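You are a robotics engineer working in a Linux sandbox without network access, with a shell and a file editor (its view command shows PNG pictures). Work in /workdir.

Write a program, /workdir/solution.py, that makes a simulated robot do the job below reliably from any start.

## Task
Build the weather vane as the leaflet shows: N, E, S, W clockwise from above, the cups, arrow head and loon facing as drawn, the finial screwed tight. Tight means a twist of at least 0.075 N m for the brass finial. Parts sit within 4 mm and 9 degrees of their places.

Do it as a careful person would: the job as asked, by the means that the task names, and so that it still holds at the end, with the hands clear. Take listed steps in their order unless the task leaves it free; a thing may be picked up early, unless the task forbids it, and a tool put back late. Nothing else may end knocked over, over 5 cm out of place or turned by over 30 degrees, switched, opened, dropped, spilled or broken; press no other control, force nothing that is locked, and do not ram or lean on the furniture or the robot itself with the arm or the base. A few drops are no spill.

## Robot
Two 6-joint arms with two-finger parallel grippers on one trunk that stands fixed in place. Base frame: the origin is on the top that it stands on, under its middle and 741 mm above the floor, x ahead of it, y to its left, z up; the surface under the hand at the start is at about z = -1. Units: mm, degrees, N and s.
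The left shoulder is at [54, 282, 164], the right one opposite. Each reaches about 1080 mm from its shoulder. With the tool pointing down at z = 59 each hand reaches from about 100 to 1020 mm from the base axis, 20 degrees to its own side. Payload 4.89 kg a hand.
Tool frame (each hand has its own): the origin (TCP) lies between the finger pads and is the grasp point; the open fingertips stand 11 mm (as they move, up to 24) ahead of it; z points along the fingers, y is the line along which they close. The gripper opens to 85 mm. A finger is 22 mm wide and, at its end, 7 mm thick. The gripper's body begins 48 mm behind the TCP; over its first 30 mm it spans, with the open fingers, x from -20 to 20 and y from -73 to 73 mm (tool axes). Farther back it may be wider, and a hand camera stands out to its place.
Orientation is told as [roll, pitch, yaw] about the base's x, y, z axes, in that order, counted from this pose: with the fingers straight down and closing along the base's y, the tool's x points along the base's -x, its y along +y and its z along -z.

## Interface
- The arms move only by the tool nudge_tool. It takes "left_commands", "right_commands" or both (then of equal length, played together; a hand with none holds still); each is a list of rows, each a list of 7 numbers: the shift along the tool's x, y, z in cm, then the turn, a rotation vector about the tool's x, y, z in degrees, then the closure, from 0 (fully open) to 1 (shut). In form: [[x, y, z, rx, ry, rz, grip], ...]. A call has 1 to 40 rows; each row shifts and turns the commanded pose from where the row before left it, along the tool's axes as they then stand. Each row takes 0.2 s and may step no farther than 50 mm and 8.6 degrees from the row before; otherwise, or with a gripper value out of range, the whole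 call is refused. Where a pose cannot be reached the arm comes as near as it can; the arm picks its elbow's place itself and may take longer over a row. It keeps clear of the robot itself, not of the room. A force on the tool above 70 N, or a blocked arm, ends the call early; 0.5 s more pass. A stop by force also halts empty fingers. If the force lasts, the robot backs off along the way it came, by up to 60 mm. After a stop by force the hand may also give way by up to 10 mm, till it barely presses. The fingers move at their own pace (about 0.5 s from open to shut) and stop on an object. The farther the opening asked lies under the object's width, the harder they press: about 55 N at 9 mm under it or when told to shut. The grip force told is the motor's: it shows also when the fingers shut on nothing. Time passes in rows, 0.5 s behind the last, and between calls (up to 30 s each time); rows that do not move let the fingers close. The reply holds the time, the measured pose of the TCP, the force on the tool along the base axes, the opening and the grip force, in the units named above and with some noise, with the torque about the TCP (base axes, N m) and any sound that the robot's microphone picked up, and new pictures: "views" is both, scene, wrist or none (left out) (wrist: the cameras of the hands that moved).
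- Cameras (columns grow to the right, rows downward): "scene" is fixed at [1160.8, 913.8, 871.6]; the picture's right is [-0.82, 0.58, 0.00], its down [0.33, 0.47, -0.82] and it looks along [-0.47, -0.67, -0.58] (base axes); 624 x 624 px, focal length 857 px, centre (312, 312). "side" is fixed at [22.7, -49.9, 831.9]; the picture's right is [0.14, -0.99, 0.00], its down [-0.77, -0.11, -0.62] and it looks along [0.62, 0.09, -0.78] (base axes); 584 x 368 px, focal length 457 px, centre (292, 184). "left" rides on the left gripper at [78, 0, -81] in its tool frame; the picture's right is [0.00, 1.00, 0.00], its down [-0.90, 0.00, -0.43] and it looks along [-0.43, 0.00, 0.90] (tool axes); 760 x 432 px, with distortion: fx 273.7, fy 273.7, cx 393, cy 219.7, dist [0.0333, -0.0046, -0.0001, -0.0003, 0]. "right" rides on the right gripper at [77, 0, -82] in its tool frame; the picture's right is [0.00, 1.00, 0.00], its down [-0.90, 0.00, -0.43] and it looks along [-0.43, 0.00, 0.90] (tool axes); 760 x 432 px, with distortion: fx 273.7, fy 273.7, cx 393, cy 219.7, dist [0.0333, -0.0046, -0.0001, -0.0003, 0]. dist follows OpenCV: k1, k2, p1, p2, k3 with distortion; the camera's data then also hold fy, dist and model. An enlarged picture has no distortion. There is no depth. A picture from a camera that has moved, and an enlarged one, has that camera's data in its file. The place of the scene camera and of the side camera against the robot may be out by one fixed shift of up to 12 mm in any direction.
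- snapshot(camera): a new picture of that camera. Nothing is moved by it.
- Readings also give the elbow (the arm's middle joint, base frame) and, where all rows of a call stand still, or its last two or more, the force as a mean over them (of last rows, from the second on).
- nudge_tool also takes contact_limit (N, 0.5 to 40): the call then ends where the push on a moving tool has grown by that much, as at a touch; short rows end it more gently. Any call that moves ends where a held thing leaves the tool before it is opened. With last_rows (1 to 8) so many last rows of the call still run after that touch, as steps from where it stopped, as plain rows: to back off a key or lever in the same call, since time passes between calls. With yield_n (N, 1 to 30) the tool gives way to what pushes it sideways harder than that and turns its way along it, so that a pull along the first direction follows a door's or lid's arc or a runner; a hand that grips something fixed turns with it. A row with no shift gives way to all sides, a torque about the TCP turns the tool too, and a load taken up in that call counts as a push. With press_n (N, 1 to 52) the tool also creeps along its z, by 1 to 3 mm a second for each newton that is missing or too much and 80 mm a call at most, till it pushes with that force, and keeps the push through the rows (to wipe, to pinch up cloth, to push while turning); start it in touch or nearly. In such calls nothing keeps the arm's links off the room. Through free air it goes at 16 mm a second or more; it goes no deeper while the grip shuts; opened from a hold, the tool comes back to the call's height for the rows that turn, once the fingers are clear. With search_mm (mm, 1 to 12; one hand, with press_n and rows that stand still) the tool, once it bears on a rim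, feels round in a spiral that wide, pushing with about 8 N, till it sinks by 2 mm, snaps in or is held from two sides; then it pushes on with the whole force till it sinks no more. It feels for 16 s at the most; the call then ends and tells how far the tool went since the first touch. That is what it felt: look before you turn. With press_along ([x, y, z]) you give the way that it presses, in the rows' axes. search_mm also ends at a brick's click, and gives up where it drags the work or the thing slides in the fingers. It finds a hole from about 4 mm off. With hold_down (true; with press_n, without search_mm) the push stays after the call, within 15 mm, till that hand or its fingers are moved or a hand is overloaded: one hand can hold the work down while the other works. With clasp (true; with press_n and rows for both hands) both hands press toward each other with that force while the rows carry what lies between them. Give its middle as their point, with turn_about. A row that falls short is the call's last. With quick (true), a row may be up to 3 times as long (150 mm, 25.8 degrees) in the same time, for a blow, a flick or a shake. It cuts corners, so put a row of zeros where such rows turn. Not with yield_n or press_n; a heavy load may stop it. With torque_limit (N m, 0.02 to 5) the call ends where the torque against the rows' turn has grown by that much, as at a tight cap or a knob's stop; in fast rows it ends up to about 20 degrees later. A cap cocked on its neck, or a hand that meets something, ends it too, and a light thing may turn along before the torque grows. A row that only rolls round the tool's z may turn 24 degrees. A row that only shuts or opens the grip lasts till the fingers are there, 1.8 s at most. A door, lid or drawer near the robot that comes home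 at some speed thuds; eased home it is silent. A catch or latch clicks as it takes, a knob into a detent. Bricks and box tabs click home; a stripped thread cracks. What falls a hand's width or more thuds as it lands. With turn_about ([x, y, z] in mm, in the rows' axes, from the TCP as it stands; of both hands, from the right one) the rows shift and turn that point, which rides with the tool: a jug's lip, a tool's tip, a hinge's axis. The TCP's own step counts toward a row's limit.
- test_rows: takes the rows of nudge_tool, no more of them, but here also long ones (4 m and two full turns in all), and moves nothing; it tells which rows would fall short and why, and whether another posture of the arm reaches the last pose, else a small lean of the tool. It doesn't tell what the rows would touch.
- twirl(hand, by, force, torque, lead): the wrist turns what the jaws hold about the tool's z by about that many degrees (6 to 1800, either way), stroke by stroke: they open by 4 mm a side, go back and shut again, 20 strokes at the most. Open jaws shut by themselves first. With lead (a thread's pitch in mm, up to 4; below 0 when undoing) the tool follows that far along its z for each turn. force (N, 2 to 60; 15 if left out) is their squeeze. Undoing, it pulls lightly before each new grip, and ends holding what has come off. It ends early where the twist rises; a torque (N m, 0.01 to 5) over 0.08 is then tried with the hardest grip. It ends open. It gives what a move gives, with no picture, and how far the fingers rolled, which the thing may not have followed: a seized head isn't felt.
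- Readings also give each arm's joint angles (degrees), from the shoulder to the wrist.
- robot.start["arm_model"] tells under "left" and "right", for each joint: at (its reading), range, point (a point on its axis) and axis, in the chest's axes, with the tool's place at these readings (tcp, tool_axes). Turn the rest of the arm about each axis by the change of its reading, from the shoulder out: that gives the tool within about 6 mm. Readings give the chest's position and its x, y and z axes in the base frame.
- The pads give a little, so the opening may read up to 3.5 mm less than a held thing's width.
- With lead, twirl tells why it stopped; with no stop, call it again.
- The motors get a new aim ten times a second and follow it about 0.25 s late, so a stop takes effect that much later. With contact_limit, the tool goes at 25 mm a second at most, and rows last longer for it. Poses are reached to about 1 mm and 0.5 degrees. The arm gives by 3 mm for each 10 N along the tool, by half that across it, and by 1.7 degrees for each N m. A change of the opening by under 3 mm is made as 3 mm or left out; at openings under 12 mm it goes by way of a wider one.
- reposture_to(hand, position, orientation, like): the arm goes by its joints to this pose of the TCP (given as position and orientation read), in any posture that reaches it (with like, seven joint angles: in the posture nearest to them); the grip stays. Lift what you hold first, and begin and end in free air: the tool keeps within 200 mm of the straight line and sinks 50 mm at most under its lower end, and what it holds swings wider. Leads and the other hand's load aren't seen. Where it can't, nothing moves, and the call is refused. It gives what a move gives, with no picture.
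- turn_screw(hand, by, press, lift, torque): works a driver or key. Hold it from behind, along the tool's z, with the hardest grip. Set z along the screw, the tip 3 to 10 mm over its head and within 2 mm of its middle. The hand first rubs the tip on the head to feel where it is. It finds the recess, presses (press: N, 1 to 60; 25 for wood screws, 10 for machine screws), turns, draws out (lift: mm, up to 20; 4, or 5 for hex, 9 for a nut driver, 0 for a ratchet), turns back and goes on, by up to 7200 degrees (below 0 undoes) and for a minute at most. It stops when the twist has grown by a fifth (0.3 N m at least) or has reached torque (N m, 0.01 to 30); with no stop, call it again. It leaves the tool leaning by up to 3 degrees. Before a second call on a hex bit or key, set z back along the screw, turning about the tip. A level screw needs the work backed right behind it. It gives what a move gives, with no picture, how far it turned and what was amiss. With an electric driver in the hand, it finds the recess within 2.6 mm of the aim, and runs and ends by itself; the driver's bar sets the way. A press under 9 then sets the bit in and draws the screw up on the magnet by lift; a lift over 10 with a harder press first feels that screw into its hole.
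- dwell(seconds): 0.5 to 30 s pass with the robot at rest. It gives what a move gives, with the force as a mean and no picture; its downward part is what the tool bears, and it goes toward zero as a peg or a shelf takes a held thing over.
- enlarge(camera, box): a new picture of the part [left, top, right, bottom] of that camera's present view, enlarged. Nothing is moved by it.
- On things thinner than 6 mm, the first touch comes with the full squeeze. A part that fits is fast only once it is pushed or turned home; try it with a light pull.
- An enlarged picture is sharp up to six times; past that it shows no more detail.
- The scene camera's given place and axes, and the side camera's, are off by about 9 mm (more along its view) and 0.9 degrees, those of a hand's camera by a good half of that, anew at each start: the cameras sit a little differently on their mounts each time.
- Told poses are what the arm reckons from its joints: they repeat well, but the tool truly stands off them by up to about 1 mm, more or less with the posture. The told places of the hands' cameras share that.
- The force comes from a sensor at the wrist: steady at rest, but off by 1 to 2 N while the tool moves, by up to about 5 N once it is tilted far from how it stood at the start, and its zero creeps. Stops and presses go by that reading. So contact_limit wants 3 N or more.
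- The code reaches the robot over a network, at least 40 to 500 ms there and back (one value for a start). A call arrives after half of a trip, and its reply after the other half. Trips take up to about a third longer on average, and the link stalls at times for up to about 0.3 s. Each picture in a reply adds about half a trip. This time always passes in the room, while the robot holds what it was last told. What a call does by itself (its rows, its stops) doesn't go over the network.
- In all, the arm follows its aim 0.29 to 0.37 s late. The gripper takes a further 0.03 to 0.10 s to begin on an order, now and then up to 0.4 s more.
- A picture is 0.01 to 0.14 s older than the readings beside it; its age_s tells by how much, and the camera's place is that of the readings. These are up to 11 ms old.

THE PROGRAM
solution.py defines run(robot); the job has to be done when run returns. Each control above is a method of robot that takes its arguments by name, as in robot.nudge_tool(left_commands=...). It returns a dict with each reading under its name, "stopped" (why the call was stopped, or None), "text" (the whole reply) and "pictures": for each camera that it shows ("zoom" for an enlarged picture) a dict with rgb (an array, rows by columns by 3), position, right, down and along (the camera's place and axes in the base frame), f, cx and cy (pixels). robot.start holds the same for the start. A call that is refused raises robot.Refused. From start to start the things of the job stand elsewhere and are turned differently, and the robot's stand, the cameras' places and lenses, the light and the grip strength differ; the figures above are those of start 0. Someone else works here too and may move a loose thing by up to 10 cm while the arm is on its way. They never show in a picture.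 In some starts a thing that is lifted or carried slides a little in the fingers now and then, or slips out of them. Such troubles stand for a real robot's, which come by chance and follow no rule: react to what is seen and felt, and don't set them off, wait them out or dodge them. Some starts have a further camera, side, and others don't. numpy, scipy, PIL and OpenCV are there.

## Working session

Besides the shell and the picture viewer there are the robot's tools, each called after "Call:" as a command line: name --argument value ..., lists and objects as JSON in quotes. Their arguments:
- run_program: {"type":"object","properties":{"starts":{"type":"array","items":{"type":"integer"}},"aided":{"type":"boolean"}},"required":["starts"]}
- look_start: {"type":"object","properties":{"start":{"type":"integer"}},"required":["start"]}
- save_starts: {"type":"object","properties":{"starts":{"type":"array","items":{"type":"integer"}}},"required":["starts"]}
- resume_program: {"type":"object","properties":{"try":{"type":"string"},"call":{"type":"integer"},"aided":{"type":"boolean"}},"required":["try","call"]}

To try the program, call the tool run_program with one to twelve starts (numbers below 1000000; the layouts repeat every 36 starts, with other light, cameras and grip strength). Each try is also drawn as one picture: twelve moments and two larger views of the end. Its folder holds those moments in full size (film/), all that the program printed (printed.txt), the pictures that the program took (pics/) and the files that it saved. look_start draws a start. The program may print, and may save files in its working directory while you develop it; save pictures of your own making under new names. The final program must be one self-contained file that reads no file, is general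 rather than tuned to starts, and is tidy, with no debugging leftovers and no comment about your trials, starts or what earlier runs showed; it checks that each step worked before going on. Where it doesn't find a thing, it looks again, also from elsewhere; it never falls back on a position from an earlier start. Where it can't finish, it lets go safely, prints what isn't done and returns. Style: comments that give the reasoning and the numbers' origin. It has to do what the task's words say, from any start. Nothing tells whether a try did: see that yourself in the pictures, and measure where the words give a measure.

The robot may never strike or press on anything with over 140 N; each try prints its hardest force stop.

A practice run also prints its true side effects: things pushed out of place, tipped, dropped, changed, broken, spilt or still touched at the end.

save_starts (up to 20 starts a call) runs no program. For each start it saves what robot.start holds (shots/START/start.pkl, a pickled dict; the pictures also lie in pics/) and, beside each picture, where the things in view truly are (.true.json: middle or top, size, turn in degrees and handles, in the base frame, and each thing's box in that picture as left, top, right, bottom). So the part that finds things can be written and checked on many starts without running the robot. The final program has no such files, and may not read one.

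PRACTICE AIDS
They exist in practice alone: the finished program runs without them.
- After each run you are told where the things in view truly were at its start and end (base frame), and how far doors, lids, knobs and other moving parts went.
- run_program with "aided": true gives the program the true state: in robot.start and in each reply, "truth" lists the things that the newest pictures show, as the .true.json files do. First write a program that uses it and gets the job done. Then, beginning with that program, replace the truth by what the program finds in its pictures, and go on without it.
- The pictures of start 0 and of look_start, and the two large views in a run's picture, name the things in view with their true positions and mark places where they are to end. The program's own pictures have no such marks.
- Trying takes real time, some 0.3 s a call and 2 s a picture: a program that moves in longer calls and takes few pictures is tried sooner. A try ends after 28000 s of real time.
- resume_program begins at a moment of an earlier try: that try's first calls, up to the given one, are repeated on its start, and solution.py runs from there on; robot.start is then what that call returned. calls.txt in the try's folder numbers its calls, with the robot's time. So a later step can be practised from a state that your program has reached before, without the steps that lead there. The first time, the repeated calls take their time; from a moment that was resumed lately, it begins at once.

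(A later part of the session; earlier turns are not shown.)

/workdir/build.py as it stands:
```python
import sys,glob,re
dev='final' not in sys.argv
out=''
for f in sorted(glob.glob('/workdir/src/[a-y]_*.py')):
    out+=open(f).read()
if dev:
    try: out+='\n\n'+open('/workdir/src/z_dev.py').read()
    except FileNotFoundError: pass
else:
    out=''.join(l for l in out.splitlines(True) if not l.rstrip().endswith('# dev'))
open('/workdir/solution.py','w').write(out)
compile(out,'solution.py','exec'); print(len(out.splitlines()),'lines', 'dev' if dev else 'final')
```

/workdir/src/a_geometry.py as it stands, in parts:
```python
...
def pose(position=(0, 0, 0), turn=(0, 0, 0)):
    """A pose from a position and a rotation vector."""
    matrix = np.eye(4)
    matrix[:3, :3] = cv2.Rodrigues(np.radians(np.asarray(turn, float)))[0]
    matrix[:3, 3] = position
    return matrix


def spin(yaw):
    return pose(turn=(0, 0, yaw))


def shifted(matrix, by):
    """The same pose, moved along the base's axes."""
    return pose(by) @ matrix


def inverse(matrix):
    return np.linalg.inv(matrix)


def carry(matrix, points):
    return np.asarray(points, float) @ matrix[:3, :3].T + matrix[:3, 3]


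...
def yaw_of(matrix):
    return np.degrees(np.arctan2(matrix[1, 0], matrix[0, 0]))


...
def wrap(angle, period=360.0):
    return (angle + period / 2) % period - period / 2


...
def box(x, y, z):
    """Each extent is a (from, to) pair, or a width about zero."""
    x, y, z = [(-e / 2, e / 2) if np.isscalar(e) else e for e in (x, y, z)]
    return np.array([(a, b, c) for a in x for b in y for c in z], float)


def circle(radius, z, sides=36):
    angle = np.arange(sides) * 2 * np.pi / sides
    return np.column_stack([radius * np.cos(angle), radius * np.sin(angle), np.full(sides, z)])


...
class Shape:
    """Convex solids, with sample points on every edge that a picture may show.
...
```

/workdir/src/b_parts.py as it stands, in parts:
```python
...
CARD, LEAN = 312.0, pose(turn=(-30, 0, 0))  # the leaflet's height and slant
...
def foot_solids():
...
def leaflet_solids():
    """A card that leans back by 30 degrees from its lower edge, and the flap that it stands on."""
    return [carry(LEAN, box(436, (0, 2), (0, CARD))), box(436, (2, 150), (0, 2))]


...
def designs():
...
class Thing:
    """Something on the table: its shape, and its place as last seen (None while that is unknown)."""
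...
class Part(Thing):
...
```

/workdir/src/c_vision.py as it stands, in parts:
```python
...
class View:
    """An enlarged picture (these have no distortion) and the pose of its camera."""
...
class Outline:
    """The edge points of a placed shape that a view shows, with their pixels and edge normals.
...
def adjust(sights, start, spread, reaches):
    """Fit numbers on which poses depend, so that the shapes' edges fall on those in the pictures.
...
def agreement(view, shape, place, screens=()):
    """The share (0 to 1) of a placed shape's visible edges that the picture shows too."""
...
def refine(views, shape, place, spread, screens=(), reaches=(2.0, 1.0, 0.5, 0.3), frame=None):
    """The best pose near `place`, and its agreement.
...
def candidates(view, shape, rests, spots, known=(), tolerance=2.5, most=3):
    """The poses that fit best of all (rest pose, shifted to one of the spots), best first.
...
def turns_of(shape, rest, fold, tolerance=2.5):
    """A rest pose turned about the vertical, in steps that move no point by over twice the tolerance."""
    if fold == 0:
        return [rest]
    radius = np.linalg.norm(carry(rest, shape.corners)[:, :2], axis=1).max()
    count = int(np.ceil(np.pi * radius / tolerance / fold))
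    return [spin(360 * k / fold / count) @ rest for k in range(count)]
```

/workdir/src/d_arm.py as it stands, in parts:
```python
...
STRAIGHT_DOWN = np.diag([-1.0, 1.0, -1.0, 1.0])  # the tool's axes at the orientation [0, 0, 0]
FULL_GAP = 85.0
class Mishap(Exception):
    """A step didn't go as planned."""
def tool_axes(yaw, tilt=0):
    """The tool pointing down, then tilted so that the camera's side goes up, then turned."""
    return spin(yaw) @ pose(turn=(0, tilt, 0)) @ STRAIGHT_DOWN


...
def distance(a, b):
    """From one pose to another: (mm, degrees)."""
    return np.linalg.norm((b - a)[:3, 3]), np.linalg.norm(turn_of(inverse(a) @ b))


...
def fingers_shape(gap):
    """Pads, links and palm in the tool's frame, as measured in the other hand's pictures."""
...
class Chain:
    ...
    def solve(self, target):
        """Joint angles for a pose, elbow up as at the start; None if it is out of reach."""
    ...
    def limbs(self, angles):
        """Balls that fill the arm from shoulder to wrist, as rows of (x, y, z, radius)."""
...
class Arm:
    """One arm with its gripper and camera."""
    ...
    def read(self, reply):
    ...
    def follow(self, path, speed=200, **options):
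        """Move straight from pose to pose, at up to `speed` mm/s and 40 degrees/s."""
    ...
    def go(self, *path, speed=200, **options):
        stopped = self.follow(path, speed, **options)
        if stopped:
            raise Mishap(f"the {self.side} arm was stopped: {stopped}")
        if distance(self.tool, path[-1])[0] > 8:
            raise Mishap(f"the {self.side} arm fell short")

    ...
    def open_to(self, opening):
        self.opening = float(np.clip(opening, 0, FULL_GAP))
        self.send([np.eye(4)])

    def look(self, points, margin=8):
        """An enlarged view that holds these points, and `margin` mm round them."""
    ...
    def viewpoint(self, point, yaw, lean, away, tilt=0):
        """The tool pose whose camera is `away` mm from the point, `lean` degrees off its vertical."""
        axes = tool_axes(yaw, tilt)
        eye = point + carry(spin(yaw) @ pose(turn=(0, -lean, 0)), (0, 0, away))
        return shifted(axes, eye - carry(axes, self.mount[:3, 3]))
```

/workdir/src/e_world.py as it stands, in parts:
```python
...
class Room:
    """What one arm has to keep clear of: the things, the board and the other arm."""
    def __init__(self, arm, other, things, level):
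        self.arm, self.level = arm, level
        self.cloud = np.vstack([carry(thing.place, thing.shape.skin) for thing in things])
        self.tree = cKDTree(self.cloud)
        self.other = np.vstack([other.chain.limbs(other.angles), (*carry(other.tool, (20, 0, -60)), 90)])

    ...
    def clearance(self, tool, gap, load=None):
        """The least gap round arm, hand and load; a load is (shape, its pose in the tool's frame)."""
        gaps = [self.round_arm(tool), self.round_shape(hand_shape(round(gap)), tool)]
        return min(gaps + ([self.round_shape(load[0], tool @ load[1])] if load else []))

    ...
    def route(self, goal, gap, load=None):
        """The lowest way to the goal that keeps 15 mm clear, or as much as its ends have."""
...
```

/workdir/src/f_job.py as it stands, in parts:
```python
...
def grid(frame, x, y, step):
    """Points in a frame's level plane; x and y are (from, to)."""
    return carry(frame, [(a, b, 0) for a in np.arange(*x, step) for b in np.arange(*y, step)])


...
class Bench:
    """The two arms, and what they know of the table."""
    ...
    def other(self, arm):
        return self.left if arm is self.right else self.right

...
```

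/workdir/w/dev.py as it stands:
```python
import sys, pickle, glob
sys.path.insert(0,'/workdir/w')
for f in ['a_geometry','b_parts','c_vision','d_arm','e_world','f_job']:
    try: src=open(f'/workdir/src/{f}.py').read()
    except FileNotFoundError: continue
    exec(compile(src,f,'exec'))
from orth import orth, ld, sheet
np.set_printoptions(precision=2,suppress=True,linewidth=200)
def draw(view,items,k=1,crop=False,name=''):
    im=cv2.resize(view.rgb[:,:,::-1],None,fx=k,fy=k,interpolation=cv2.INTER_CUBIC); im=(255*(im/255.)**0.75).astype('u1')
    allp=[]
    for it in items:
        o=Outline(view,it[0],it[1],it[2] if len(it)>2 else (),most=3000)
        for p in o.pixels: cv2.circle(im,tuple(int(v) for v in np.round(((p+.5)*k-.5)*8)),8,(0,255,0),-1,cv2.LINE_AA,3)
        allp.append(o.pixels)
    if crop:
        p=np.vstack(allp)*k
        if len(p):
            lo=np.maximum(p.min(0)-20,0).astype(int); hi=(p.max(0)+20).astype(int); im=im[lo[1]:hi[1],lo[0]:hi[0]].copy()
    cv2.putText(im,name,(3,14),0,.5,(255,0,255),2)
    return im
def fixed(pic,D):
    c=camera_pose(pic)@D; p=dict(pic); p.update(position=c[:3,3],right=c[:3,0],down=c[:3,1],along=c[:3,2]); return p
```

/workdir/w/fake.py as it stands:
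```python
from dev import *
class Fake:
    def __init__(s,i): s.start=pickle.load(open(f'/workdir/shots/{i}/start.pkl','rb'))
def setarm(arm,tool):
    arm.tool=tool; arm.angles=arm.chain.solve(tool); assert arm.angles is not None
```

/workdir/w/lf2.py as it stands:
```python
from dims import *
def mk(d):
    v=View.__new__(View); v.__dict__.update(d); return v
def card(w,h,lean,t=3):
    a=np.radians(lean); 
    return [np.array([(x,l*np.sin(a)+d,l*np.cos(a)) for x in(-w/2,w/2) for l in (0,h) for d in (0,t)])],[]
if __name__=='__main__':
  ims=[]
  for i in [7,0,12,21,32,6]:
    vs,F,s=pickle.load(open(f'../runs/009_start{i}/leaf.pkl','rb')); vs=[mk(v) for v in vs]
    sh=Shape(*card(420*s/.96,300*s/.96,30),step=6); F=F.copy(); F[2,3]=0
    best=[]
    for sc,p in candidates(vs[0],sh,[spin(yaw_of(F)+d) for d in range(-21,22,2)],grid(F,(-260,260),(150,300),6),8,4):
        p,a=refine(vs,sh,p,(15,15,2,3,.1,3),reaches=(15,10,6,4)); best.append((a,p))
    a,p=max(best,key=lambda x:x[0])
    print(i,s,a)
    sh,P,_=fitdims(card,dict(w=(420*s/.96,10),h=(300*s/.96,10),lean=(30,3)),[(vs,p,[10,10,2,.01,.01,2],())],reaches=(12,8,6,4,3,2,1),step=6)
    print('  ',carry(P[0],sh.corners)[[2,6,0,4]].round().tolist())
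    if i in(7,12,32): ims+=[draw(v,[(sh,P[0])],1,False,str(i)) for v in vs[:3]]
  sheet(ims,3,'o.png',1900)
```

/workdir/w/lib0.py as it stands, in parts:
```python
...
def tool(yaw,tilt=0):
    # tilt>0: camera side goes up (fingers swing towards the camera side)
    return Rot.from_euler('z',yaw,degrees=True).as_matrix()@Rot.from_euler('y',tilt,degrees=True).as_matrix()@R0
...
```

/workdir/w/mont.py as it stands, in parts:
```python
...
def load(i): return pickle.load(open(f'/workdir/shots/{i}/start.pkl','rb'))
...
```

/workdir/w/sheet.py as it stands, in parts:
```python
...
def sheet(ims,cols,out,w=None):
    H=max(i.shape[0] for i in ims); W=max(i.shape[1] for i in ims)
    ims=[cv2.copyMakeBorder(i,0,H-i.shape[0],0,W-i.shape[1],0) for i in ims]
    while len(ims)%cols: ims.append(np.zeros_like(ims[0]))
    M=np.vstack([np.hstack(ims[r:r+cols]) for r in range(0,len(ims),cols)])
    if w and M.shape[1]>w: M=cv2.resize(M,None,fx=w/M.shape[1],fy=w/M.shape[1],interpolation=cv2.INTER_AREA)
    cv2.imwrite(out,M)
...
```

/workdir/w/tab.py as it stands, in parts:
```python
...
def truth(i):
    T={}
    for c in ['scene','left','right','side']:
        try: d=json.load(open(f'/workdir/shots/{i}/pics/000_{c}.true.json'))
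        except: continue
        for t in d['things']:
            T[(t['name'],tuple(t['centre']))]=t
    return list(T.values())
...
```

```bash
cd /workdir/w && cat > t3.py <<'EOF'
from fake import *
from tab import truth
out={}; ims=[]
for i in range(36):
    st=Fake(i).start
    f=[t for t in truth(i) if t['name']=='weather vane foot'][0]
    F=pose((*f['centre'][:2],f['foot_top_z'][0]))@spin(f['yaw']); s=(f['foot_top_z'][1]-f['foot_top_z'][0])/233
    v=View(st['pictures']['scene'])
    foot=Shape(foot_solids(),scale=s,step=3); leaf=Shape(leaflet_solids(),scale=s,step=6)
    best=None
    for dx,dy in product((-15,0,15),repeat=2):
        p,a=refine([v],foot,shifted(F,(dx,dy,0)),(20,20,.1,.5,.5,1),reaches=(14,10,6,4,3))
        if best is None or a>best[1]: best=(p,a)
    v.camera=shifted(v.camera,(F-best[0])[:3,3])
    T=shifted(F,(0,0,-5))
    c=candidates(v,leaf,[spin(yaw_of(F)+d) for d in range(-24,25,2)],grid(T,(-280,280),(130,300),6),tolerance=8,most=6)
    p,a=max([refine([v],leaf,p,(15,15,2,1,.5,3),reaches=(15,10,6,4)) for _,p in c],key=lambda x:x[1])
    C=carry(p,leaf.solids[0]); C=C[C[:,2]>200][[0,2]]
    print(i,'%.2f %.2f'%(best[1],a),F[:2,3].round(),round(yaw_of(F)),'|',p[:2,3].round(),round(yaw_of(p)),C[:,:2].round().tolist())
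    out[i]=(F,s,p,a)
    if i%3==0: ims.append(draw(v,[(leaf,p)],1,False,str(i)))
pickle.dump(out,open('leaf36.pkl','wb'))
sheet(ims,4,'o.png',1600)
EOF
python3 t3.py
```

```text
0 0.85 0.79 [504.  61.] 93 | [300. 121.] 94 [[168.0, -96.0], [140.0, 315.0]]
1 0.86 0.91 [498. 122.] 98 | [290. 104.] 95 [[153.0, -123.0], [119.0, 308.0]]
2 0.87 0.89 [ 445. -131.] 76 | [282.   2.] 72 [[75.0, -157.0], [203.0, 250.0]]
3 0.89 0.62 [490.  79.] 89 | [201.  62.] 76 [[7.0, -97.0], [109.0, 304.0]]
4 0.90 0.77 [474. 105.] 97 | [274.  29.] 91 [[128.0, -190.0], [117.0, 235.0]]
5 0.85 0.86 [476. 107.] 95 | [293. 124.] 92 [[150.0, -88.0], [137.0, 335.0]]
6 0.86 0.77 [488. 114.] 98 | [279. 117.] 99 [[162.0, -125.0], [92.0, 304.0]]
7 0.87 0.86 [476. 139.] 101 | [283. 123.] 99 [[165.0, -104.0], [101.0, 311.0]]
8 0.85 0.74 [497.  23.] 85 | [283.  70.] 94 [[149.0, -137.0], [120.0, 284.0]]
9 0.87 0.70 [505.  13.] 87 | [319.  61.] 87 [[158.0, -149.0], [177.0, 275.0]]
10 0.86 0.65 [531.  50.] 89 | [294.  47.] 76 [[102.0, -124.0], [203.0, 269.0]]
11 0.83 0.86 [506.  48.] 90 | [296.   8.] 80 [[112.0, -176.0], [182.0, 244.0]]
12 0.81 0.69 [479. 124.] 102 | [266. 119.] 96 [[138.0, -100.0], [94.0, 324.0]]
13 0.81 0.61 [489.  51.] 86 | [287.  83.] 91 [[139.0, -134.0], [132.0, 290.0]]
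14 0.86 0.70 [485. 112.] 97 | [279. 114.] 92 [[143.0, -90.0], [129.0, 324.0]]
15 0.87 0.77 [455. 146.] 100 | [305.  58.] 92 [[157.0, -163.0], [142.0, 271.0]]
16 0.89 0.67 [472. 151.] 99 | [290. 145.] 100 [[178.0, -69.0], [109.0, 333.0]]
17 0.84 0.86 [504. -15.] 84 | [289. -17.] 85 [[119.0, -225.0], [156.0, 201.0]]
18 0.85 0.66 [502.  61.] 90 | [292.  37.] 83 [[119.0, -159.0], [169.0, 257.0]]
19 0.87 0.87 [489.  94.] 97 | [300. 122.] 99 [[185.0, -104.0], [123.0, 305.0]]
20 0.86 0.77 [495.  -4.] 84 | [307.   3.] 85 [[139.0, -195.0], [178.0, 224.0]]
21 0.85 0.70 [482. -44.] 79 | [332. 117.] 79 [[145.0, -64.0], [225.0, 346.0]]
22 0.85 0.76 [494.  -9.] 87 | [301.  18.] 81 [[124.0, -170.0], [189.0, 238.0]]
23 0.84 0.63 [497.  59.] 92 | [293.  80.] 92 [[145.0, -134.0], [129.0, 296.0]]
24 0.91 0.73 [517. 116.] 97 | [306. -23.] 85 [[138.0, -221.0], [174.0, 200.0]]
25 0.86 0.65 [468. 139.] 99 | [275.  63.] 98 [[157.0, -170.0], [94.0, 247.0]]
26 0.84 0.74 [511.  -5.] 83 | [319.   7.] 78 [[122.0, -176.0], [212.0, 251.0]]
27 0.92 0.58 [504. -11.] 83 | [302.  77.] 93 [[167.0, -134.0], [146.0, 275.0]]
28 0.86 0.63 [483.  89.] 94 | [282. 117.] 98 [[160.0, -121.0], [99.0, 307.0]]
29 0.91 0.53 [511.  85.] 92 | [324.  95.] 88 [[172.0, -109.0], [184.0, 297.0]]
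30 0.84 0.77 [485.   8.] 80 | [285.  -2.] 79 [[99.0, -172.0], [180.0, 230.0]]
31 0.85 0.75 [510.  46.] 100 | [308.  99.] 98 [[188.0, -129.0], [129.0, 287.0]]
32 0.86 0.60 [505.  27.] 86 | [303. 169.] 90 [[160.0, -31.0], [159.0, 371.0]]
33 0.91 0.68 [511.  -2.] 97 | [277.  90.] 92 [[138.0, -117.0], [125.0, 298.0]]
34 0.85 0.62 [485.  26.] 89 | [275. 140.] 84 [[110.0, -42.0], [153.0, 359.0]]
35 0.81 0.60 [495.  15.] 98 | [289.  50.] 95 [[162.0, -162.0], [129.0, 241.0]]
```

```bash
cd /workdir/w && cat > t4.py <<'EOF'
from fake import *
Lf=pickle.load(open('leaf36.pkl','rb')); Lf.pop(3)
leaf=Shape(leaflet_solids(),scale=.97,step=6)
trees={i:cKDTree(carry(v[2],leaf.skin)) for i,v in Lf.items()}
def cl(arm,ang,i):
    L=arm.chain.limbs(ang); return (trees[i].query(L[:,:3])[0]-L[:,3]).min()
print('start clearance',[[round(cl(a,a.angles,i)) for a in Bench(Fake(i)).arms] for i in Lf])
b=Bench(Fake(7))
def rep(arm,T,name):
    a=arm.chain.solve(T)
    if a is None: print(name,None); return
    c=np.array([cl(arm,a,i) for i in Lf]); print(arm.side,name,a.round(),np.sort(c)[:5].round())
for arm,s in zip(b.arms,(-1,1)):
    for x,y,z in [(330,230,600),(200,270,600),(220,230,620),(220,200,620),(250,170,650)]:
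        rep(arm,shifted(tool_axes(0),(x,s*y,z)),str((x,y,z)))
for x,y,z,yaw,t in [(411,-150,500,0,38),(380,-150,480,0,38),(380,-200,480,-10,38),(380,-230,450,-25,38),(400,-230,430,-25,38),(380,-100,480,0,38),(350,-150,480,0,30),(448,0,406,0,0),(448,-100,406,0,0)]:
    rep(b.right,shifted(tool_axes(yaw,t),(x,y,z)),str((x,y,z,yaw,t)))
EOF
python3 t4.py
```

```text
start clearance [[151, 25], [142, 30], [39, 109], [79, 31], [166, 48], [129, 29], [139, 29], [114, 33], [93, 61], [85, 108], [76, 98], [138, 35], [108, 7], [160, 49], [125, 47], [194, 14], [23, 72], [96, 59], [173, 26], [60, 70], [151, 93], [57, 103], [117, 12], [41, 104], [79, 62], [68, 129], [116, 24], [130, 34], [160, 51], [39, 96], [159, 37], [188, 43], [125, 37], [157, 39], [109, 39]]
right (330, 230, 600) [ 11. -12.  60.  48.  90.  11.] [69. 69. 71. 84. 88.]
right (200, 270, 600) [  6. -27.  67.  40.  90.   6.] [57. 58. 61. 72. 77.]
right (220, 230, 620) [ 17. -20.  60.  40.  90.  17.] [ 83.  84.  84.  99. 102.]
right (220, 200, 620) [ 24. -17.  59.  42.  90.  24.] [101. 102. 102. 116. 120.]
right (250, 170, 650) [27. -8. 47. 38. 90. 27.] [104. 109. 109. 119. 128.]
left (330, 230, 600) [ 11. -12.  60.  48.  90.  11.] [29. 30. 34. 34. 35.]
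left (200, 270, 600) [  6. -27.  67.  40.  90.   6.] [22. 28. 29. 29. 30.]
left (220, 230, 620) [ 17. -20.  60.  40.  90.  17.] [37. 40. 44. 46. 47.]
left (220, 200, 620) [ 24. -17.  59.  42.  90.  24.] [44. 45. 52. 56. 57.]
left (250, 170, 650) [27. -8. 47. 39. 90. 27.] [47. 47. 55. 59. 61.]
right (411, -150, 500, 0, 38) [15. 17. 46. 26. 81. 12.] [33. 46. 56. 62. 62.]
right (380, -150, 480, 0, 38) [16. 11. 56. 31. 80. 12.] [45. 59. 64. 73. 74.]
right (380, -200, 480, -10, 38) [ 7.  6. 63. 32. 80. 14.] [38. 52. 60. 63. 68.]
right (380, -230, 450, -25, 38) [-1. -1. 74. 38. 75. 19.] [32. 45. 45. 49. 63.]
right (400, -230, 430, -25, 38) [-1.  1. 75. 41. 75. 19.] [30. 43. 45. 49. 61.]
right (380, -100, 480, 0, 38) [21. 15. 52. 30. 77. 17.] [48. 62. 65. 74. 75.]
right (350, -150, 480, 0, 30) [17.  3. 65. 39. 81. 15.] [64. 78. 79. 85. 90.]
right (448, 0, 406, 0, 0) [34.  9. 71. 81. 90. 34.] [ 90.  99. 105. 108. 112.]
right (448, -100, 406, 0, 0) [24. -0. 82. 81. 90. 24.] [ 85.  95. 100. 101. 110.]
```

```bash
cd /workdir/w && cat > t5.py <<'EOF'
from fake import *
Lf=pickle.load(open('leaf36.pkl','rb')); Lf.pop(3)
leaf=Shape(leaflet_solids(),scale=.97,step=6)
b=Bench(Fake(7)); tree=cKDTree(leaf.skin)
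for i,(F,s,P,_) in Lf.items():
    balls=[]
    for arm,side in zip(b.arms,(-1,1)):
        A=[arm.chain.solve(shifted(tool_axes(0),carry(F,(side*x,y,z)))) for x,y,z in ((390,110,20),(390,-170,20),(0,-170,20),(-90,-90,100),(-90,90,100),(150,110,0))]
        balls.append(np.vstack([arm.chain.limbs(a) for a in A if a is not None]))
    def cl(dx,dy):
        return [(tree.query(carry(inverse(P@pose((dx,dy,0))),B[:,:3]))[0]-B[:,3]).min() for B in balls]
    r=[(min(cl(dx,0)),dx) for dx in range(-200,61,10)]
    r2=[(min(cl(dx,-30)),dx) for dx in range(-200,61,10)]
    print(i,np.round(cl(0,0)),np.round(max(r)),np.round(max(r2)),[dx for c,dx in r if c>12][-1:], [dx for c,dx in r if c>20][-1:])
EOF
python3 t5.py
```

```text
0 [ 67. -44.] [  -0. -110.] [  20. -130.] [] []
1 [ 34. -56.] [ -9. -70.] [   8. -100.] [] []
2 [50. 17.] [17.  0.] [ 17. -10.] [60] []
4 [ -7. -12.] [-12.   0.] [5. 0.] [] []
5 [ 54. -49.] [ -7. -90.] [   7. -150.] [] []
6 [ 40. -51.] [   5. -110.] [  24. -180.] [] []
7 [ 34. -49.] [  -5. -130.] [  13. -200.] [] []
8 [ 45. -44.] [ -7. -70.] [  9. -80.] [] []
9 [ 55. -14.] [ 15. -50.] [ 22. -80.] [-40] []
10 [ 56. -10.] [  9. -50.] [ 21. -30.] [] []
11 [12. 13.] [12.  0.] [ 5. 10.] [] []
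12 [ 46. -51.] [-21. -80.] [  -5. -120.] [] []
13 [ 56. -39.] [ -2. -80.] [ 15. -80.] [] []
14 [ 57. -53.] [-18. -80.] [ -1. -80.] [] []
15 [ 13. -10.] [  4. -30.] [ 22. -70.] [] []
16 [ 39. -57.] [  -9. -110.] [   9. -160.] [] []
17 [-9.  2.] [-4. 10.] [13. 20.] [] []
18 [26. -7.] [  5. -20.] [ 17. -10.] [] []
19 [ 42. -51.] [  12. -120.] [  12. -190.] [-110] []
20 [14. 14.] [14.  0.] [20. 10.] [10] []
21 [100.   4.] [  22. -130.] [10. 20.] [-110] [-120]
22 [29. 10.] [ 16. -10.] [  7. -20.] [-10] []
23 [ 49. -45.] [ -5. -70.] [ 12. -60.] [] []
24 [-36.  32.] [-3. 60.] [-2. 60.] [] []
25 [  4. -35.] [ -2. -50.] [  17. -160.] [] []
26 [32. 24.] [24.  0.] [ 11. -20.] [30] [0]
27 [ 46. -44.] [  7. -90.] [  7. -60.] [] []
28 [ 52. -59.] [  16. -120.] [  23. -160.] [-100] []
29 [ 55. -32.] [ 11. -60.] [ 17. -90.] [] []
30 [28.  9.] [ 18. -10.] [22.  0.] [-10] []
31 [ 48. -42.] [  17. -100.] [  28. -120.] [-90] []
32 [104. -46.] [   0. -160.] [  18. -160.] [] []
33 [ 66. -46.] [-13. -90.] [  2. -90.] [] []
34 [121. -46.] [  -3. -150.] [  11. -130.] [] []
35 [ 27. -23.] [  3. -40.] [ 21. -60.] [] []
```

```bash
cd /workdir/w && cat > t5.py <<'EOF'
from fake import *
Lf=pickle.load(open('leaf36.pkl','rb')); Lf.pop(3)
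leaf=Shape(leaflet_solids(),scale=.97,step=6)
b=Bench(Fake(7)); tree=cKDTree(leaf.skin)
for i,(F,s,P,_) in Lf.items():
    o=[]
    for arm,side in zip(b.arms,(-1,1)):
        A=[arm.chain.solve(shifted(tool_axes(0),carry(F,(side*x,y,z)))) for x,y,z in ((390,110,20),(390,-170,20),(0,-170,20),(-90,-90,100),(-90,90,100),(150,110,0))]
        ot=b.other(arm); 
        B=np.vstack([arm.chain.limbs(a) for a in A if a is not None]+[ot.chain.limbs(ot.chain.solve(shifted(tool_axes(0),(220,-side*200,620))))])
        def cl(dx,dy): return (tree.query(carry(inverse(P@pose((dx,dy,0))),B[:,:3]))[0]-B[:,3]).min()
        r=[(cl(dx,0),dx) for dx in sorted(range(-300,201,10),key=abs)]
        o+=[arm.side,round(r[0][0]),np.round(max(r)),[dx for c,dx in r if c>15][:1],[dx for c,dx in r if c>30][:1]]
    print(i,*o)
EOF
python3 t5.py
```

```text
0 right 67 [75. 20.] [0] [0] left -44 [ 113. -230.] [-130] [-140]
1 right 34 [60. 30.] [0] [0] left -56 [ 108. -200.] [-100] [-120]
2 right 50 [154. 200.] [0] [0] left 17 [  23. -110.] [0] []
4 right -7 [63. 90.] [30] [50] left -12 [  83. -110.] [-40] [-50]
5 right 54 [66. 40.] [0] [0] left -49 [ 104. -230.] [-130] [-150]
6 right 40 [48. 10.] [0] [0] left -51 [ 125. -220.] [-110] [-120]
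7 right 34 [42. 20.] [0] [0] left -49 [ 131. -230.] [-110] [-130]
8 right 45 [60. 40.] [0] [0] left -44 [ 108. -200.] [-100] [-120]
9 right 55 [104. 100.] [0] [0] left -14 [  86. -170.] [-60] [-90]
10 right 56 [143. 190.] [0] [0] left -10 [  39. -120.] [-80] [-110]
11 right 12 [128. 200.] [10] [30] left 13 [  63. -100.] [-30] [-60]
12 right 44 [44.  0.] [0] [0] left -51 [ 110. -220.] [-120] [-140]
13 right 56 [70. 50.] [0] [0] left -39 [  88. -180.] [-100] [-120]
14 right 57 [62. 10.] [0] [0] left -53 [  99. -220.] [-130] [-140]
15 right 13 [ 67. 150.] [10] [30] left -10 [ 107. -150.] [-50] [-60]
16 right 39 [40. 10.] [0] [0] left -57 [ 124. -300.] [-140] [-150]
17 right -9 [106. 150.] [40] [50] left 2 [ 65. -80.] [-20] [-40]
18 right 26 [107. 190.] [0] [10] left -7 [  64. -120.] [-50] [-80]
19 right 42 [55. 30.] [0] [0] left -51 [ 127. -300.] [-110] [-130]
20 right 14 [116. 200.] [10] [20] left 14 [  76. -110.] [-10] [-50]
21 right 100 [147. 170.] [0] [0] left 4 [  56. -230.] [-110] [-170]
22 right 29 [131. 150.] [0] [10] left 10 [  58. -120.] [-10] [-70]
23 right 49 [72. 30.] [0] [0] left -45 [  99. -190.] [-100] [-110]
24 right -36 [109. 200.] [90] [100] left 32 [ 85. -70.] [0] [0]
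25 right 4 [41. 60.] [30] [50] left -35 [ 111. -150.] [-60] [-70]
26 right 32 [143. 200.] [0] [0] left 24 [  63. -120.] [0] [-20]
27 right 46 [77. 50.] [0] [0] left -44 [ 102. -210.] [-110] [-120]
28 right 52 [52. 10.] [0] [0] left -59 [ 119. -210.] [-110] [-120]
29 right 55 [105. 120.] [0] [0] left -32 [  98. -190.] [-80] [-110]
30 right 28 [121. 190.] [0] [10] left 9 [ 49. -90.] [-10] [-60]
31 right 48 [70. 30.] [0] [0] left -42 [ 141. -290.] [-90] [-110]
32 right 78 [ 83. -30.] [0] [0] left -46 [  94. -280.] [-190] [-210]
33 right 66 [70. 10.] [0] [0] left -46 [  90. -200.] [-120] [-140]
34 right 73 [ 83. -50.] [0] [0] left -46 [  53. -220.] [-180] [-200]
35 right 27 [66. 50.] [0] [10] left -23 [  98. -180.] [-60] [-80]
```

```bash
cd /workdir
python3 - <<'EOF'
import re
p='/workdir/src/e_world.py'; s=open(p).read()
s=s.replace("self.cloud = np.vstack([carry(thing.place, thing.shape.skin) for thing in things])","self.cloud = np.vstack([np.empty((0, 3))] + [carry(thing.place, thing.shape.skin) for thing in things])")
open(p,'w').write(s)
EOF
cat > src/f_job.py <<'EOF'


# ------------------------------------------------------------------------------------------------
# Finding things
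# ------------------------------------------------------------------------------------------------

SURE = 0.65  # right poses agree with the picture by 0.75 or more, wrong ones by under 0.55
ON_LEVEL = (3, 3, 0.1, 0.02, 0.02, 6)  # how a thing that stands on the board may be off
BOARD = 5.0  # the board's thickness


def grid(frame, x, y, step):
    """Points in a frame's level plane; x and y are (from, to)."""
    return carry(frame, [(a, b, 0) for a in np.arange(*x, step) for b in np.arange(*y, step)])


def placed(things):
    return [(thing.shape, thing.place) for thing in things]


class Bench:
    """The two arms, and what they know of the table."""

    def __init__(self, robot):
        self.robot = robot
        self.arms = self.right, self.left = Arm(robot, "right"), Arm(robot, "left")
        # Till the foot is measured: a middling size of the kit, and a board on the robot's level.
        self.scale, self.board = 0.96, pose((500, 0, BOARD)) @ spin(90)
        self.foot = Thing("foot", Shape(foot_solids(), scale=self.scale, step=2))
        self.leaflet = Thing("leaflet", Shape(leaflet_solids(), scale=self.scale, step=6))
        self.parts = []

    def things(self, without=()):
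        stands = [part.stand for part in self.parts if part.stand]
        return [thing for thing in (self.foot, self.leaflet, *self.parts, *stands)
                if thing.place is not None and thing not in without]

    def other(self, arm):
        return self.left if arm is self.right else self.right

    def room(self, arm, without=()):
        return Room(arm, self.other(arm), self.things(without), self.board[2, 3])

    def screens(self, arm, thing, place=None):
        """What may hide a thing from this arm's camera: the fingers and the things near the ray."""
        eye = (arm.tool @ arm.mount)[:3, 3]
        ray = np.linspace(eye, carry(thing.place if place is None else place, thing.shape.middle), 30)
        near = [other for other in self.things([thing])
                if cdist(ray, [carry(other.place, other.shape.middle)]).min()
                < other.shape.radius + thing.shape.radius]
        return placed(near) + [(fingers_shape(round(arm.gap)), arm.tool)]

    def parking(self, arm):
        """High up and drawn in, with the shoulder swung back from the leaflet."""
        return shifted(tool_axes(0), (220, 200 if arm is self.left else -200, 620))

    def park(self, arm):
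        if distance(arm.tool, self.parking(arm))[0] > 10:
            arm.go(*self.room(arm).route(self.parking(arm), arm.gap), speed=240)

    def travel(self, arm, goal, without=(), load=None):
        self.park(self.other(arm))
        arm.go(*self.room(arm, without).route(goal, max(arm.gap, arm.opening), load), speed=150 if load else 240)

    def travel_to_any(self, arm, goals):
        """Bring the arm to the first of these poses that has room."""
        self.park(self.other(arm))
        room = self.room(arm)
        for goal in goals:
            if room.clearance(goal, arm.gap) >= 12:
                return self.travel(arm, goal)
        raise Mishap(f"the {arm.side} arm has no room to look from")

    def find_leaflet(self):
        """Look back at it from high up. It stands close before the shoulders, so it is sought first."""
        arm, shape = self.right, self.leaflet.shape
        table = pose((0, 0, self.board[2, 3] - BOARD))
        places = [(-100, 0), (20, 15), (-180, -15), (120, 30)]
        for first in range(3):
            self.travel_to_any(arm, [shifted(tool_axes(yaw, 38), (380, y, 480))
                                     for y, yaw in places[first:] + places[:first]])
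            view = arm.look(box((90, 380), (-420, 420), (0, 200)))
            turns = [spin(yaw) for yaw in range(64, 117, 2)]
            found = candidates(view, shape, turns, grid(table, (200, 400), (-220, 280), 6), tolerance=8, most=6)
            screens = [(fingers_shape(round(arm.gap)), arm.tool)]
            place, score = max((refine([view], shape, place, (15, 15, 5, 1, 0.7, 3), screens, (15, 10, 6, 4, 2))
                                for _, place in found), key=lambda fit: fit[1])
            log("leaflet", score, place, view, shape)  # dev
            if score > SURE:
                self.leaflet.place = place
                return
        raise Mishap("the leaflet is not to be seen")

    def find_foot(self):
        """Look over the table from high up, where nothing on it can be in the way."""
        arm, shape = self.right, self.foot.shape
        for x, y in ((0, 0), (-200, 0), (0, -130), (200, 0)):
            area = self.board @ pose((x, y, 0))
            self.travel_to_any(arm, [arm.viewpoint(area[:3, 3], 0, lean, 500) for lean in (15, 30)])
            view = arm.look(carry(area, box(520, 340, 0)))
            spots = grid(area, (-220, 220), (-130, 130), 4)
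            for _, place in candidates(view, shape, turns_of(shape, np.eye(4), 4, 4), spots, tolerance=4):
                place, _ = refine([view], shape, place, (8, 8, 8, 0.5, 0.5, 6), reaches=(6, 4, 3, 2))
                close = arm.look(carry(place, shape.corners))
                # The camera isn't calibrated yet, so this fit is left free to tilt and rise.
                if refine([close], shape, place, (9, 9, 25, 1.5, 1.5, 3), reaches=(6, 4, 3, 2, 1, 0.5))[1] > SURE:
                    # Of the plate's four sides, the one towards the robot and the leaflet is north.
                    self.foot.place = pose(place[:3, 3]) @ spin(90 + wrap(yaw_of(place) - 90, 90))
                    return
        raise Mishap("the foot is not to be seen")

    def calibrate(self, arm):
        """See the bare foot from five sides: only the camera's true mounting fits all the views.

        The first arm to do so also measures the foot's place and the kit's size.
        """
        first = arm is self.right
        outline = carry(self.foot.place, self.foot.shape.corners)
        middle = carry(self.foot.place, (0, 0, 100))
        shape, sights = Shape(foot_solids(), step=2), []
        for yaw, lean, tilt in ((0, 10, 0), (90, 25, 0), (120, 45, -25), (-60, 25, 0), (-90, 8, 50)):
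            self.travel_to_any(arm, [arm.viewpoint(middle, (yaw + turn) * (1 if first else -1), lean, away, tilt)
                                     for away in (330, 400) for turn in (0, 25, -25, 50, -50, 75, -75)])
            view = arm.look(outline, margin=12)

            def poses(numbers, view=view):
                place = pose(numbers[:3]) @ spin(numbers[3]) @ np.diag([*[numbers[4]] * 3, 1])
                return place, view.told @ pose(numbers[5:8], numbers[8:])

            sights.append((view, shape, [(fingers_shape(round(arm.gap)), arm.tool)], poses))
        start = [*self.foot.place[:3, 3], yaw_of(self.foot.place), self.scale, *[0] * 6]
        spread = [*((10, 10, 10, 2, 0.04) if first else (0.3, 0.3, 0.3, 0.2, 0.001)), 6, 6, 6, 0.6, 0.6, 0.6]
        numbers = adjust(sights, start, spread, (12, 10, 8, 6, 4, 3, 2, 1.5, 1, 0.7, 0.5))
        scores = []
        for view, _, screens, poses in sights:
            place, view.camera = poses(numbers)
            scores.append(agreement(view, shape, place, screens))
        log("cal", np.round(scores, 2), numbers.round(3).tolist())  # dev
        if np.mean(scores) < SURE:
            raise Mishap(f"the {arm.side} camera's views of the foot don't agree")
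        arm.mounting_error = pose(numbers[5:8], numbers[8:])
        if first:
            self.scale = numbers[4]
            self.board = pose(numbers[:3]) @ spin(numbers[3])
            self.foot = Thing("foot", Shape(foot_solids(), scale=self.scale, step=2), self.board)
            self.leaflet.shape = Shape(leaflet_solids(), scale=self.scale, step=6)

    def slide_leaflet(self, goal):
        """Take it by the faces of its top edge and slide it over the table, so that it can't fall."""
        arm, leaflet = self.right, self.leaflet
        grasp = LEAN @ pose((0, 1, CARD * self.scale - 4)) @ STRAIGHT_DOWN
        back = pose((0, 0, -60))
        for _ in range(3):
            if distance(leaflet.place, goal)[0] < 12:
                return
            self.travel(arm, leaflet.place @ grasp @ back)
            arm.open_to(40)
            if not arm.follow([leaflet.place @ grasp], contact_limit=5):
                arm.open_to(0)
                log("card", arm.gap, arm.force)  # dev
                arm.follow([goal @ inverse(leaflet.place) @ arm.tool], speed=60)
                log("card", arm.gap, arm.force)  # dev
                arm.open_to(40)
                leaflet.place = arm.tool @ inverse(grasp)
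            arm.go(arm.tool @ back)
            arm.open_to(FULL_GAP)
            self.find_leaflet()
        if distance(leaflet.place, goal)[0] > 30:
            raise Mishap("the leaflet can't be slid")

    def make_room(self, arm):
        """Slide the leaflet sideways if this arm's shoulder would brush it over its half of the board."""
        side, other = (1 if arm is self.left else -1), self.other(arm)
        spots = [(390, 110, 20), (390, -170, 20), (150, 110, 0), (0, -170, 20), (-90, -90, 100), (-90, 90, 100)]
        postures = [(arm, shifted(tool_axes(0), carry(self.board, (side * x, y, z)))) for x, y, z in spots]
        solved = [(a, a.chain.solve(tool)) for a, tool in postures + [(other, self.parking(other))]]
        limbs = np.vstack([a.chain.limbs(angles) for a, angles in solved if angles is not None])
        skin = cKDTree(self.leaflet.shape.skin)
        places = [self.leaflet.place @ pose((x, 0, 0)) for x in sorted(range(-250, 251, 10), key=abs)]
        gaps = np.array([(skin.query(carry(inverse(place), limbs[:, :3]))[0] - limbs[:, 3]).min()
                         for place in places])
        log("room", arm.side, gaps[0], gaps.max())  # dev
        if gaps[0] < min(25, gaps.max() - 10):
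            self.slide_leaflet(places[np.argmax(gaps > min(45, gaps.max() - 3))])

    def search(self, parts, areas):
        """Look for these parts in these areas of the table, each 300 x 200 mm.

        The larger parts are placed first and then masked, as a small one may look like a bit of them.
        """
        arm, tiles = self.right, []
        for area in areas:
            self.travel_to_any(arm, [arm.viewpoint(area[:3, 3], yaw, lean, 480) for lean in (25, 15, 32)
                                     for yaw in (0, 30, -30, 60)])
            tiles.append((arm.look(carry(area, box(400, 260, (0, 50)))), grid(area, (-150, 150), (-100, 100), 3)))
        dump("survey", tiles, self.board, self.scale)  # dev
        for part in sorted(parts, key=lambda part: -part.shape.radius):
            known = placed(self.things())
            rests = turns_of(part.shape, part.laid_out, part.fold)
            found = [(score, view, place) for view, spots in tiles
                     for score, place in candidates(view, part.shape, rests, spots, known)]
            fits = []
            for _, view, place in sorted(found, key=lambda fit: -fit[0])[:4]:
                stand = [(part.stand.shape, place @ inverse(part.laid_out))] if part.stand else []
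                fits.append(refine([view], part.shape, place, ON_LEVEL, stand, (3, 2, 1, 0.6)))
            place, score = max(fits, key=lambda fit: fit[1])
            log("found", part.name, [round(fit[1], 2) for fit in fits], inverse(self.board) @ place)  # dev
            if score > SURE:
                part.place = place
                if part.stand:
                    part.stand.place = place @ inverse(part.laid_out)

    def run(self):
        for arm in self.arms:
            arm.go(shifted(arm.tool, (0, 0, 450 - arm.tool[2, 3])), self.parking(arm), speed=240)
        self.find_leaflet()
        self.find_foot()
        self.calibrate(self.right)
        self.find_leaflet()
        home = self.leaflet.place
        self.calibrate(self.left)
        self.parts = [Part(design, self.scale) for design in designs()]
        self.search(self.parts, [self.board @ pose((x, y, 0)) for x in (300, 0, -300) for y in (-120, 80)])
        self.make_room(self.right)
        self.make_room(self.left)
        self.slide_leaflet(home)
        self.park(self.right)


def run(robot):
    Bench(robot).run()
EOF
cat > src/z_dev.py <<'EOF'
import pickle, time as _time
_n=[0]
def _fmt(a):
    if isinstance(a,np.ndarray) and a.shape==(4,4):
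        return '(%.1f %.1f %.1f |%.1f %.1f %.1f)'%(*a[:3,3],*Rotation.from_matrix(a[:3,:3]).as_euler('xyz',True))
    if isinstance(a,np.ndarray): return str(np.round(a,2).tolist())
    if isinstance(a,float): return '%.2f'%a
    if isinstance(a,(list,tuple)): return '['+' '.join(_fmt(x) for x in a)+']'
    return str(a)
def log(*args):
    views=[a for a in args if isinstance(a,View)]; shapes=[a for a in args if isinstance(a,Shape)]
    poses=[a for a in args if isinstance(a,np.ndarray) and a.shape==(4,4)]
    text=' '.join(_fmt(a) for a in args if not isinstance(a,(View,Shape)))
    if views:
        _n[0]+=1; text+=' #%d'%_n[0]
        v=views[0]; im=(255*(v.rgb[:,:,::-1]/255.)**0.75).astype('u1').copy()
        for sh,p in zip(shapes,poses[-len(shapes):]):
            for q in Outline(v,sh,p,most=1500).pixels: cv2.circle(im,tuple(int(x) for x in np.round(q*8)),7,(0,255,0),-1,cv2.LINE_AA,3)
        cv2.putText(im,'%d '%_n[0]+text[:40],(3,18),0,.6,(255,0,255),2)
        cv2.imwrite('v%03d.jpg'%_n[0],im)
        pickle.dump(({k:x for k,x in v.__dict__.items() if k!='_edges'},poses),open('v%03d.pkl'%_n[0],'wb'))
    with open('log.txt','a') as f: f.write(text+'\n')
def _plain(a):
    if isinstance(a,View): return {k:x for k,x in a.__dict__.items() if k!='_edges'}
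    if isinstance(a,(list,tuple)): return [_plain(x) for x in a]
    return a
def dump(name,*args):
    import os
    while os.path.exists(name+'.pkl'): name+='_'
    pickle.dump(_plain(args),open(name+'.pkl','wb'))
EOF
python3 - <<'EOF'
p='/workdir/w/dev.py'; s=open(p).read()
s=s.replace("for f in ['a_geometry','b_parts','c_vision','d_arm','e_world','f_job']:\n    try: src=open(f'/workdir/src/{f}.py').read()\n    except FileNotFoundError: continue\n    exec(compile(src,f,'exec'))","for f in sorted(glob.glob('/workdir/src/[a-z]_*.py')): exec(compile(open(f).read(),f,'exec'))\ndef log(*a): print(' '.join(_fmt(x) for x in a if not isinstance(x,(View,Shape))))\ndef dump(*a): pass")
open(p,'w').write(s)
p='/workdir/w/lf2.py'; s=open(p).read()
s=s.replace("v.__dict__.update(d); return v","v.__dict__.update(d); v._edges={}; return v")
open(p,'w').write(s)
EOF
python3 build.py
```

```text
1170 lines dev
```

Call:
run_program --starts '[7,17]'

```text
start 7: the program crashed; ended at 70 s after 31 calls; force stops 0; side effects: none; picture: runs/011_start7/film.png
truly, at the start (base frame, mm): weather vane foot middle [476.0, 139.0, 119.0], turned 101.0 degrees; copper rain skirt middle [671.0, -109.0, 16.0], turned 101.0 degrees; large copper ball middle [654.0, -23.0, 25.0], turned 101.0 degrees; compass cross middle [474.0, -58.0, 13.0], turned 146.0 degrees; mast sleeve middle [596.0, -104.0, 31.0], turned 101.0 degrees; cup rotor middle [398.0, 330.0, 17.0], turned 101.0 degrees; small copper ball middle [505.0, 341.0, 19.0], turned 101.0 degrees; brass thrust ring middle [489.0, 426.0, 18.0], turned 101.0 degrees; vane bar middle [627.0, 168.0, 17.0], turned 101.0 degrees; north letter middle [546.0, -226.0, 34.0], turned 101.0 degrees; east letter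 middle [698.0, -197.0, 34.0], turned 101.0 degrees; south letter middle [622.0, -212.0, 34.0], turned 101.0 degrees; west letter middle [470.0, -241.0, 34.0], turned 101.0 degrees; wind cup middle [331.0, 494.0, 34.0], turned 101.0 degrees; wind cup middle [402.0, 508.0, 34.0], turned 101.0 degrees; wind cup middle [473.0, 522.0, 34.0], turned 101.0 degrees
truly, at the end (base frame, mm): weather vane foot middle [476.0, 139.0, 119.0], turned 101.0 degrees; copper rain skirt middle [671.0, -109.0, 16.0], turned 101.0 degrees; large copper ball middle [654.0, -23.0, 25.0], turned 101.0 degrees; compass cross middle [474.0, -58.0, 13.0], turned 146.0 degrees; mast sleeve middle [596.0, -104.0, 31.0], turned 101.0 degrees; cup rotor middle [398.0, 330.0, 17.0], turned 101.0 degrees; small copper ball middle [505.0, 341.0, 19.0], turned 101.0 degrees; brass thrust ring middle [489.0, 426.0, 18.0], turned 101.0 degrees; vane bar middle [627.0, 168.0, 17.0], turned 101.0 degrees; north letter middle [546.0, -226.0, 34.0], turned 101.0 degrees; east letter middle [698.0, -197.0, 34.0], turned 101.0 degrees; south letter middle [622.0, -212.0, 34.0], turned 101.0 degrees; west letter middle [470.0, -241.0, 34.0], turned 101.0 degrees; wind cup middle [331.0, 494.0, 34.0], turned 101.0 degrees; wind cup middle [402.0, 508.0, 34.0], turned 101.0 degrees; wind cup middle [473.0, 522.0, 34.0], turned 101.0 degrees
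Traceback (most recent call last):
  File "solution.py", line 1138, in run
    Bench(robot).run()
    ~~~~~~~~~~~~~~~~^^
  File "solution.py", line 1130, in run
    self.search(self.parts, [self.board @ pose((x, y, 0)) for x in (300, 0, -300) for y in (-120, 80)])
    ~~~~~~~~~~~^^^^^^^^^^^^^^^^^^^^^^^^^^^^^^^^^^^^^^^^^^^^^^^^^^^^^^^^^^^^^^^^^^^^^^^^^^^^^^^^^^^^^^^^
  File "solution.py", line 1100, in search
    self.travel_to_any(arm, [arm.viewpoint(area[:3, 3], yaw, lean, 480) for lean in (25, 15, 32)
    ~~~~~~~~~~~~~~~~~~^^^^^^^^^^^^^^^^^^^^^^^^^^^^^^^^^^^^^^^^^^^^^^^^^^^^^^^^^^^^^^^^^^^^^^^^^^
  File "solution.py", line 979, in travel_to_any
    raise Mishap(f"the {arm.side} arm has no room to look from")
<run_path>.Mishap: the right arm has no room to look from

start 17: the program crashed; ended at 67 s after 31 calls; force stops 0; side effects: none; picture: runs/011_start17/film.png
truly, at the start (base frame, mm): weather vane foot middle [504.0, -15.0, 118.0], turned 84.0 degrees; copper rain skirt middle [618.0, -315.0, 14.0], turned 84.0 degrees; large copper ball middle [628.0, -227.0, 23.0], turned 84.0 degrees; compass cross middle [443.0, -206.0, 11.0], turned 129.0 degrees; mast sleeve middle [547.0, -287.0, 29.0], turned 84.0 degrees; cup rotor middle [486.0, 194.0, 15.0], turned 84.0 degrees; small copper ball middle [594.0, 172.0, 17.0], turned 84.0 degrees; brass thrust ring middle [604.0, 260.0, 16.0], turned 84.0 degrees; vane bar middle [660.0, -33.0, 15.0], turned 84.0 degrees; north letter middle [461.0, -391.0, 31.0], turned 84.0 degrees; east letter middle [617.0, -409.0, 31.0], turned 84.0 degrees; south letter middle [539.0, -400.0, 31.0], turned 84.0 degrees; west letter middle [383.0, -382.0, 31.0], turned 84.0 degrees; wind cup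 middle [471.0, 374.0, 32.0], turned 84.0 degrees; wind cup middle [544.0, 366.0, 32.0], turned 84.0 degrees; wind cup middle [617.0, 358.0, 32.0], turned 84.0 degrees
truly, at the end (base frame, mm): weather vane foot middle [504.0, -15.0, 118.0], turned 84.0 degrees; copper rain skirt middle [618.0, -315.0, 14.0], turned 84.0 degrees; large copper ball middle [628.0, -227.0, 23.0], turned 84.0 degrees; compass cross middle [443.0, -206.0, 11.0], turned 129.0 degrees; mast sleeve middle [547.0, -287.0, 29.0], turned 84.0 degrees; cup rotor middle [486.0, 194.0, 15.0], turned 84.0 degrees; small copper ball middle [594.0, 172.0, 17.0], turned 84.0 degrees; brass thrust ring middle [604.0, 260.0, 16.0], turned 84.0 degrees; vane bar middle [660.0, -33.0, 15.0], turned 84.0 degrees; north letter middle [461.0, -391.0, 31.0], turned 84.0 degrees; east letter middle [617.0, -409.0, 31.0], turned 84.0 degrees; south letter middle [539.0, -400.0, 31.0], turned 84.0 degrees; west letter middle [383.0, -382.0, 31.0], turned 84.0 degrees; wind cup middle [471.0, 374.0, 32.0], turned 84.0 degrees; wind cup middle [544.0, 366.0, 32.0], turned 84.0 degrees; wind cup middle [617.0, 358.0, 32.0], turned 84.0 degrees
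Traceback (most recent call last):
  File "solution.py", line 1138, in run
    Bench(robot).run()
    ~~~~~~~~~~~~~~~~^^
  File "solution.py", line 1130, in run
    self.search(self.parts, [self.board @ pose((x, y, 0)) for x in (300, 0, -300) for y in (-120, 80)])
    ~~~~~~~~~~~^^^^^^^^^^^^^^^^^^^^^^^^^^^^^^^^^^^^^^^^^^^^^^^^^^^^^^^^^^^^^^^^^^^^^^^^^^^^^^^^^^^^^^^^
  File "solution.py", line 1100, in search
    self.travel_to_any(arm, [arm.viewpoint(area[:3, 3], yaw, lean, 480) for lean in (25, 15, 32)
    ~~~~~~~~~~~~~~~~~~^^^^^^^^^^^^^^^^^^^^^^^^^^^^^^^^^^^^^^^^^^^^^^^^^^^^^^^^^^^^^^^^^^^^^^^^^^
  File "solution.py", line 978, in travel_to_any
    return self.travel(arm, goal)
           ~~~~~~~~~~~^^^^^^^^^^^
  File "solution.py", line 970, in travel
    arm.go(*self.room(arm, without).route(goal, max(arm.gap, arm.opening), load), speed=150 if load else 240)
            ~~~~~~~~~~~~~~~~~~~~~~~~~~~~~^^^^^^^^^^^^^^^^^^^^^^^^^^^^^^^^^^^^^^^
  File "solution.py", line 824, in route
    raise Mishap(f"the {self.arm.side} arm has no clear way")
<run_path>.Mishap: the right arm has no clear way
```

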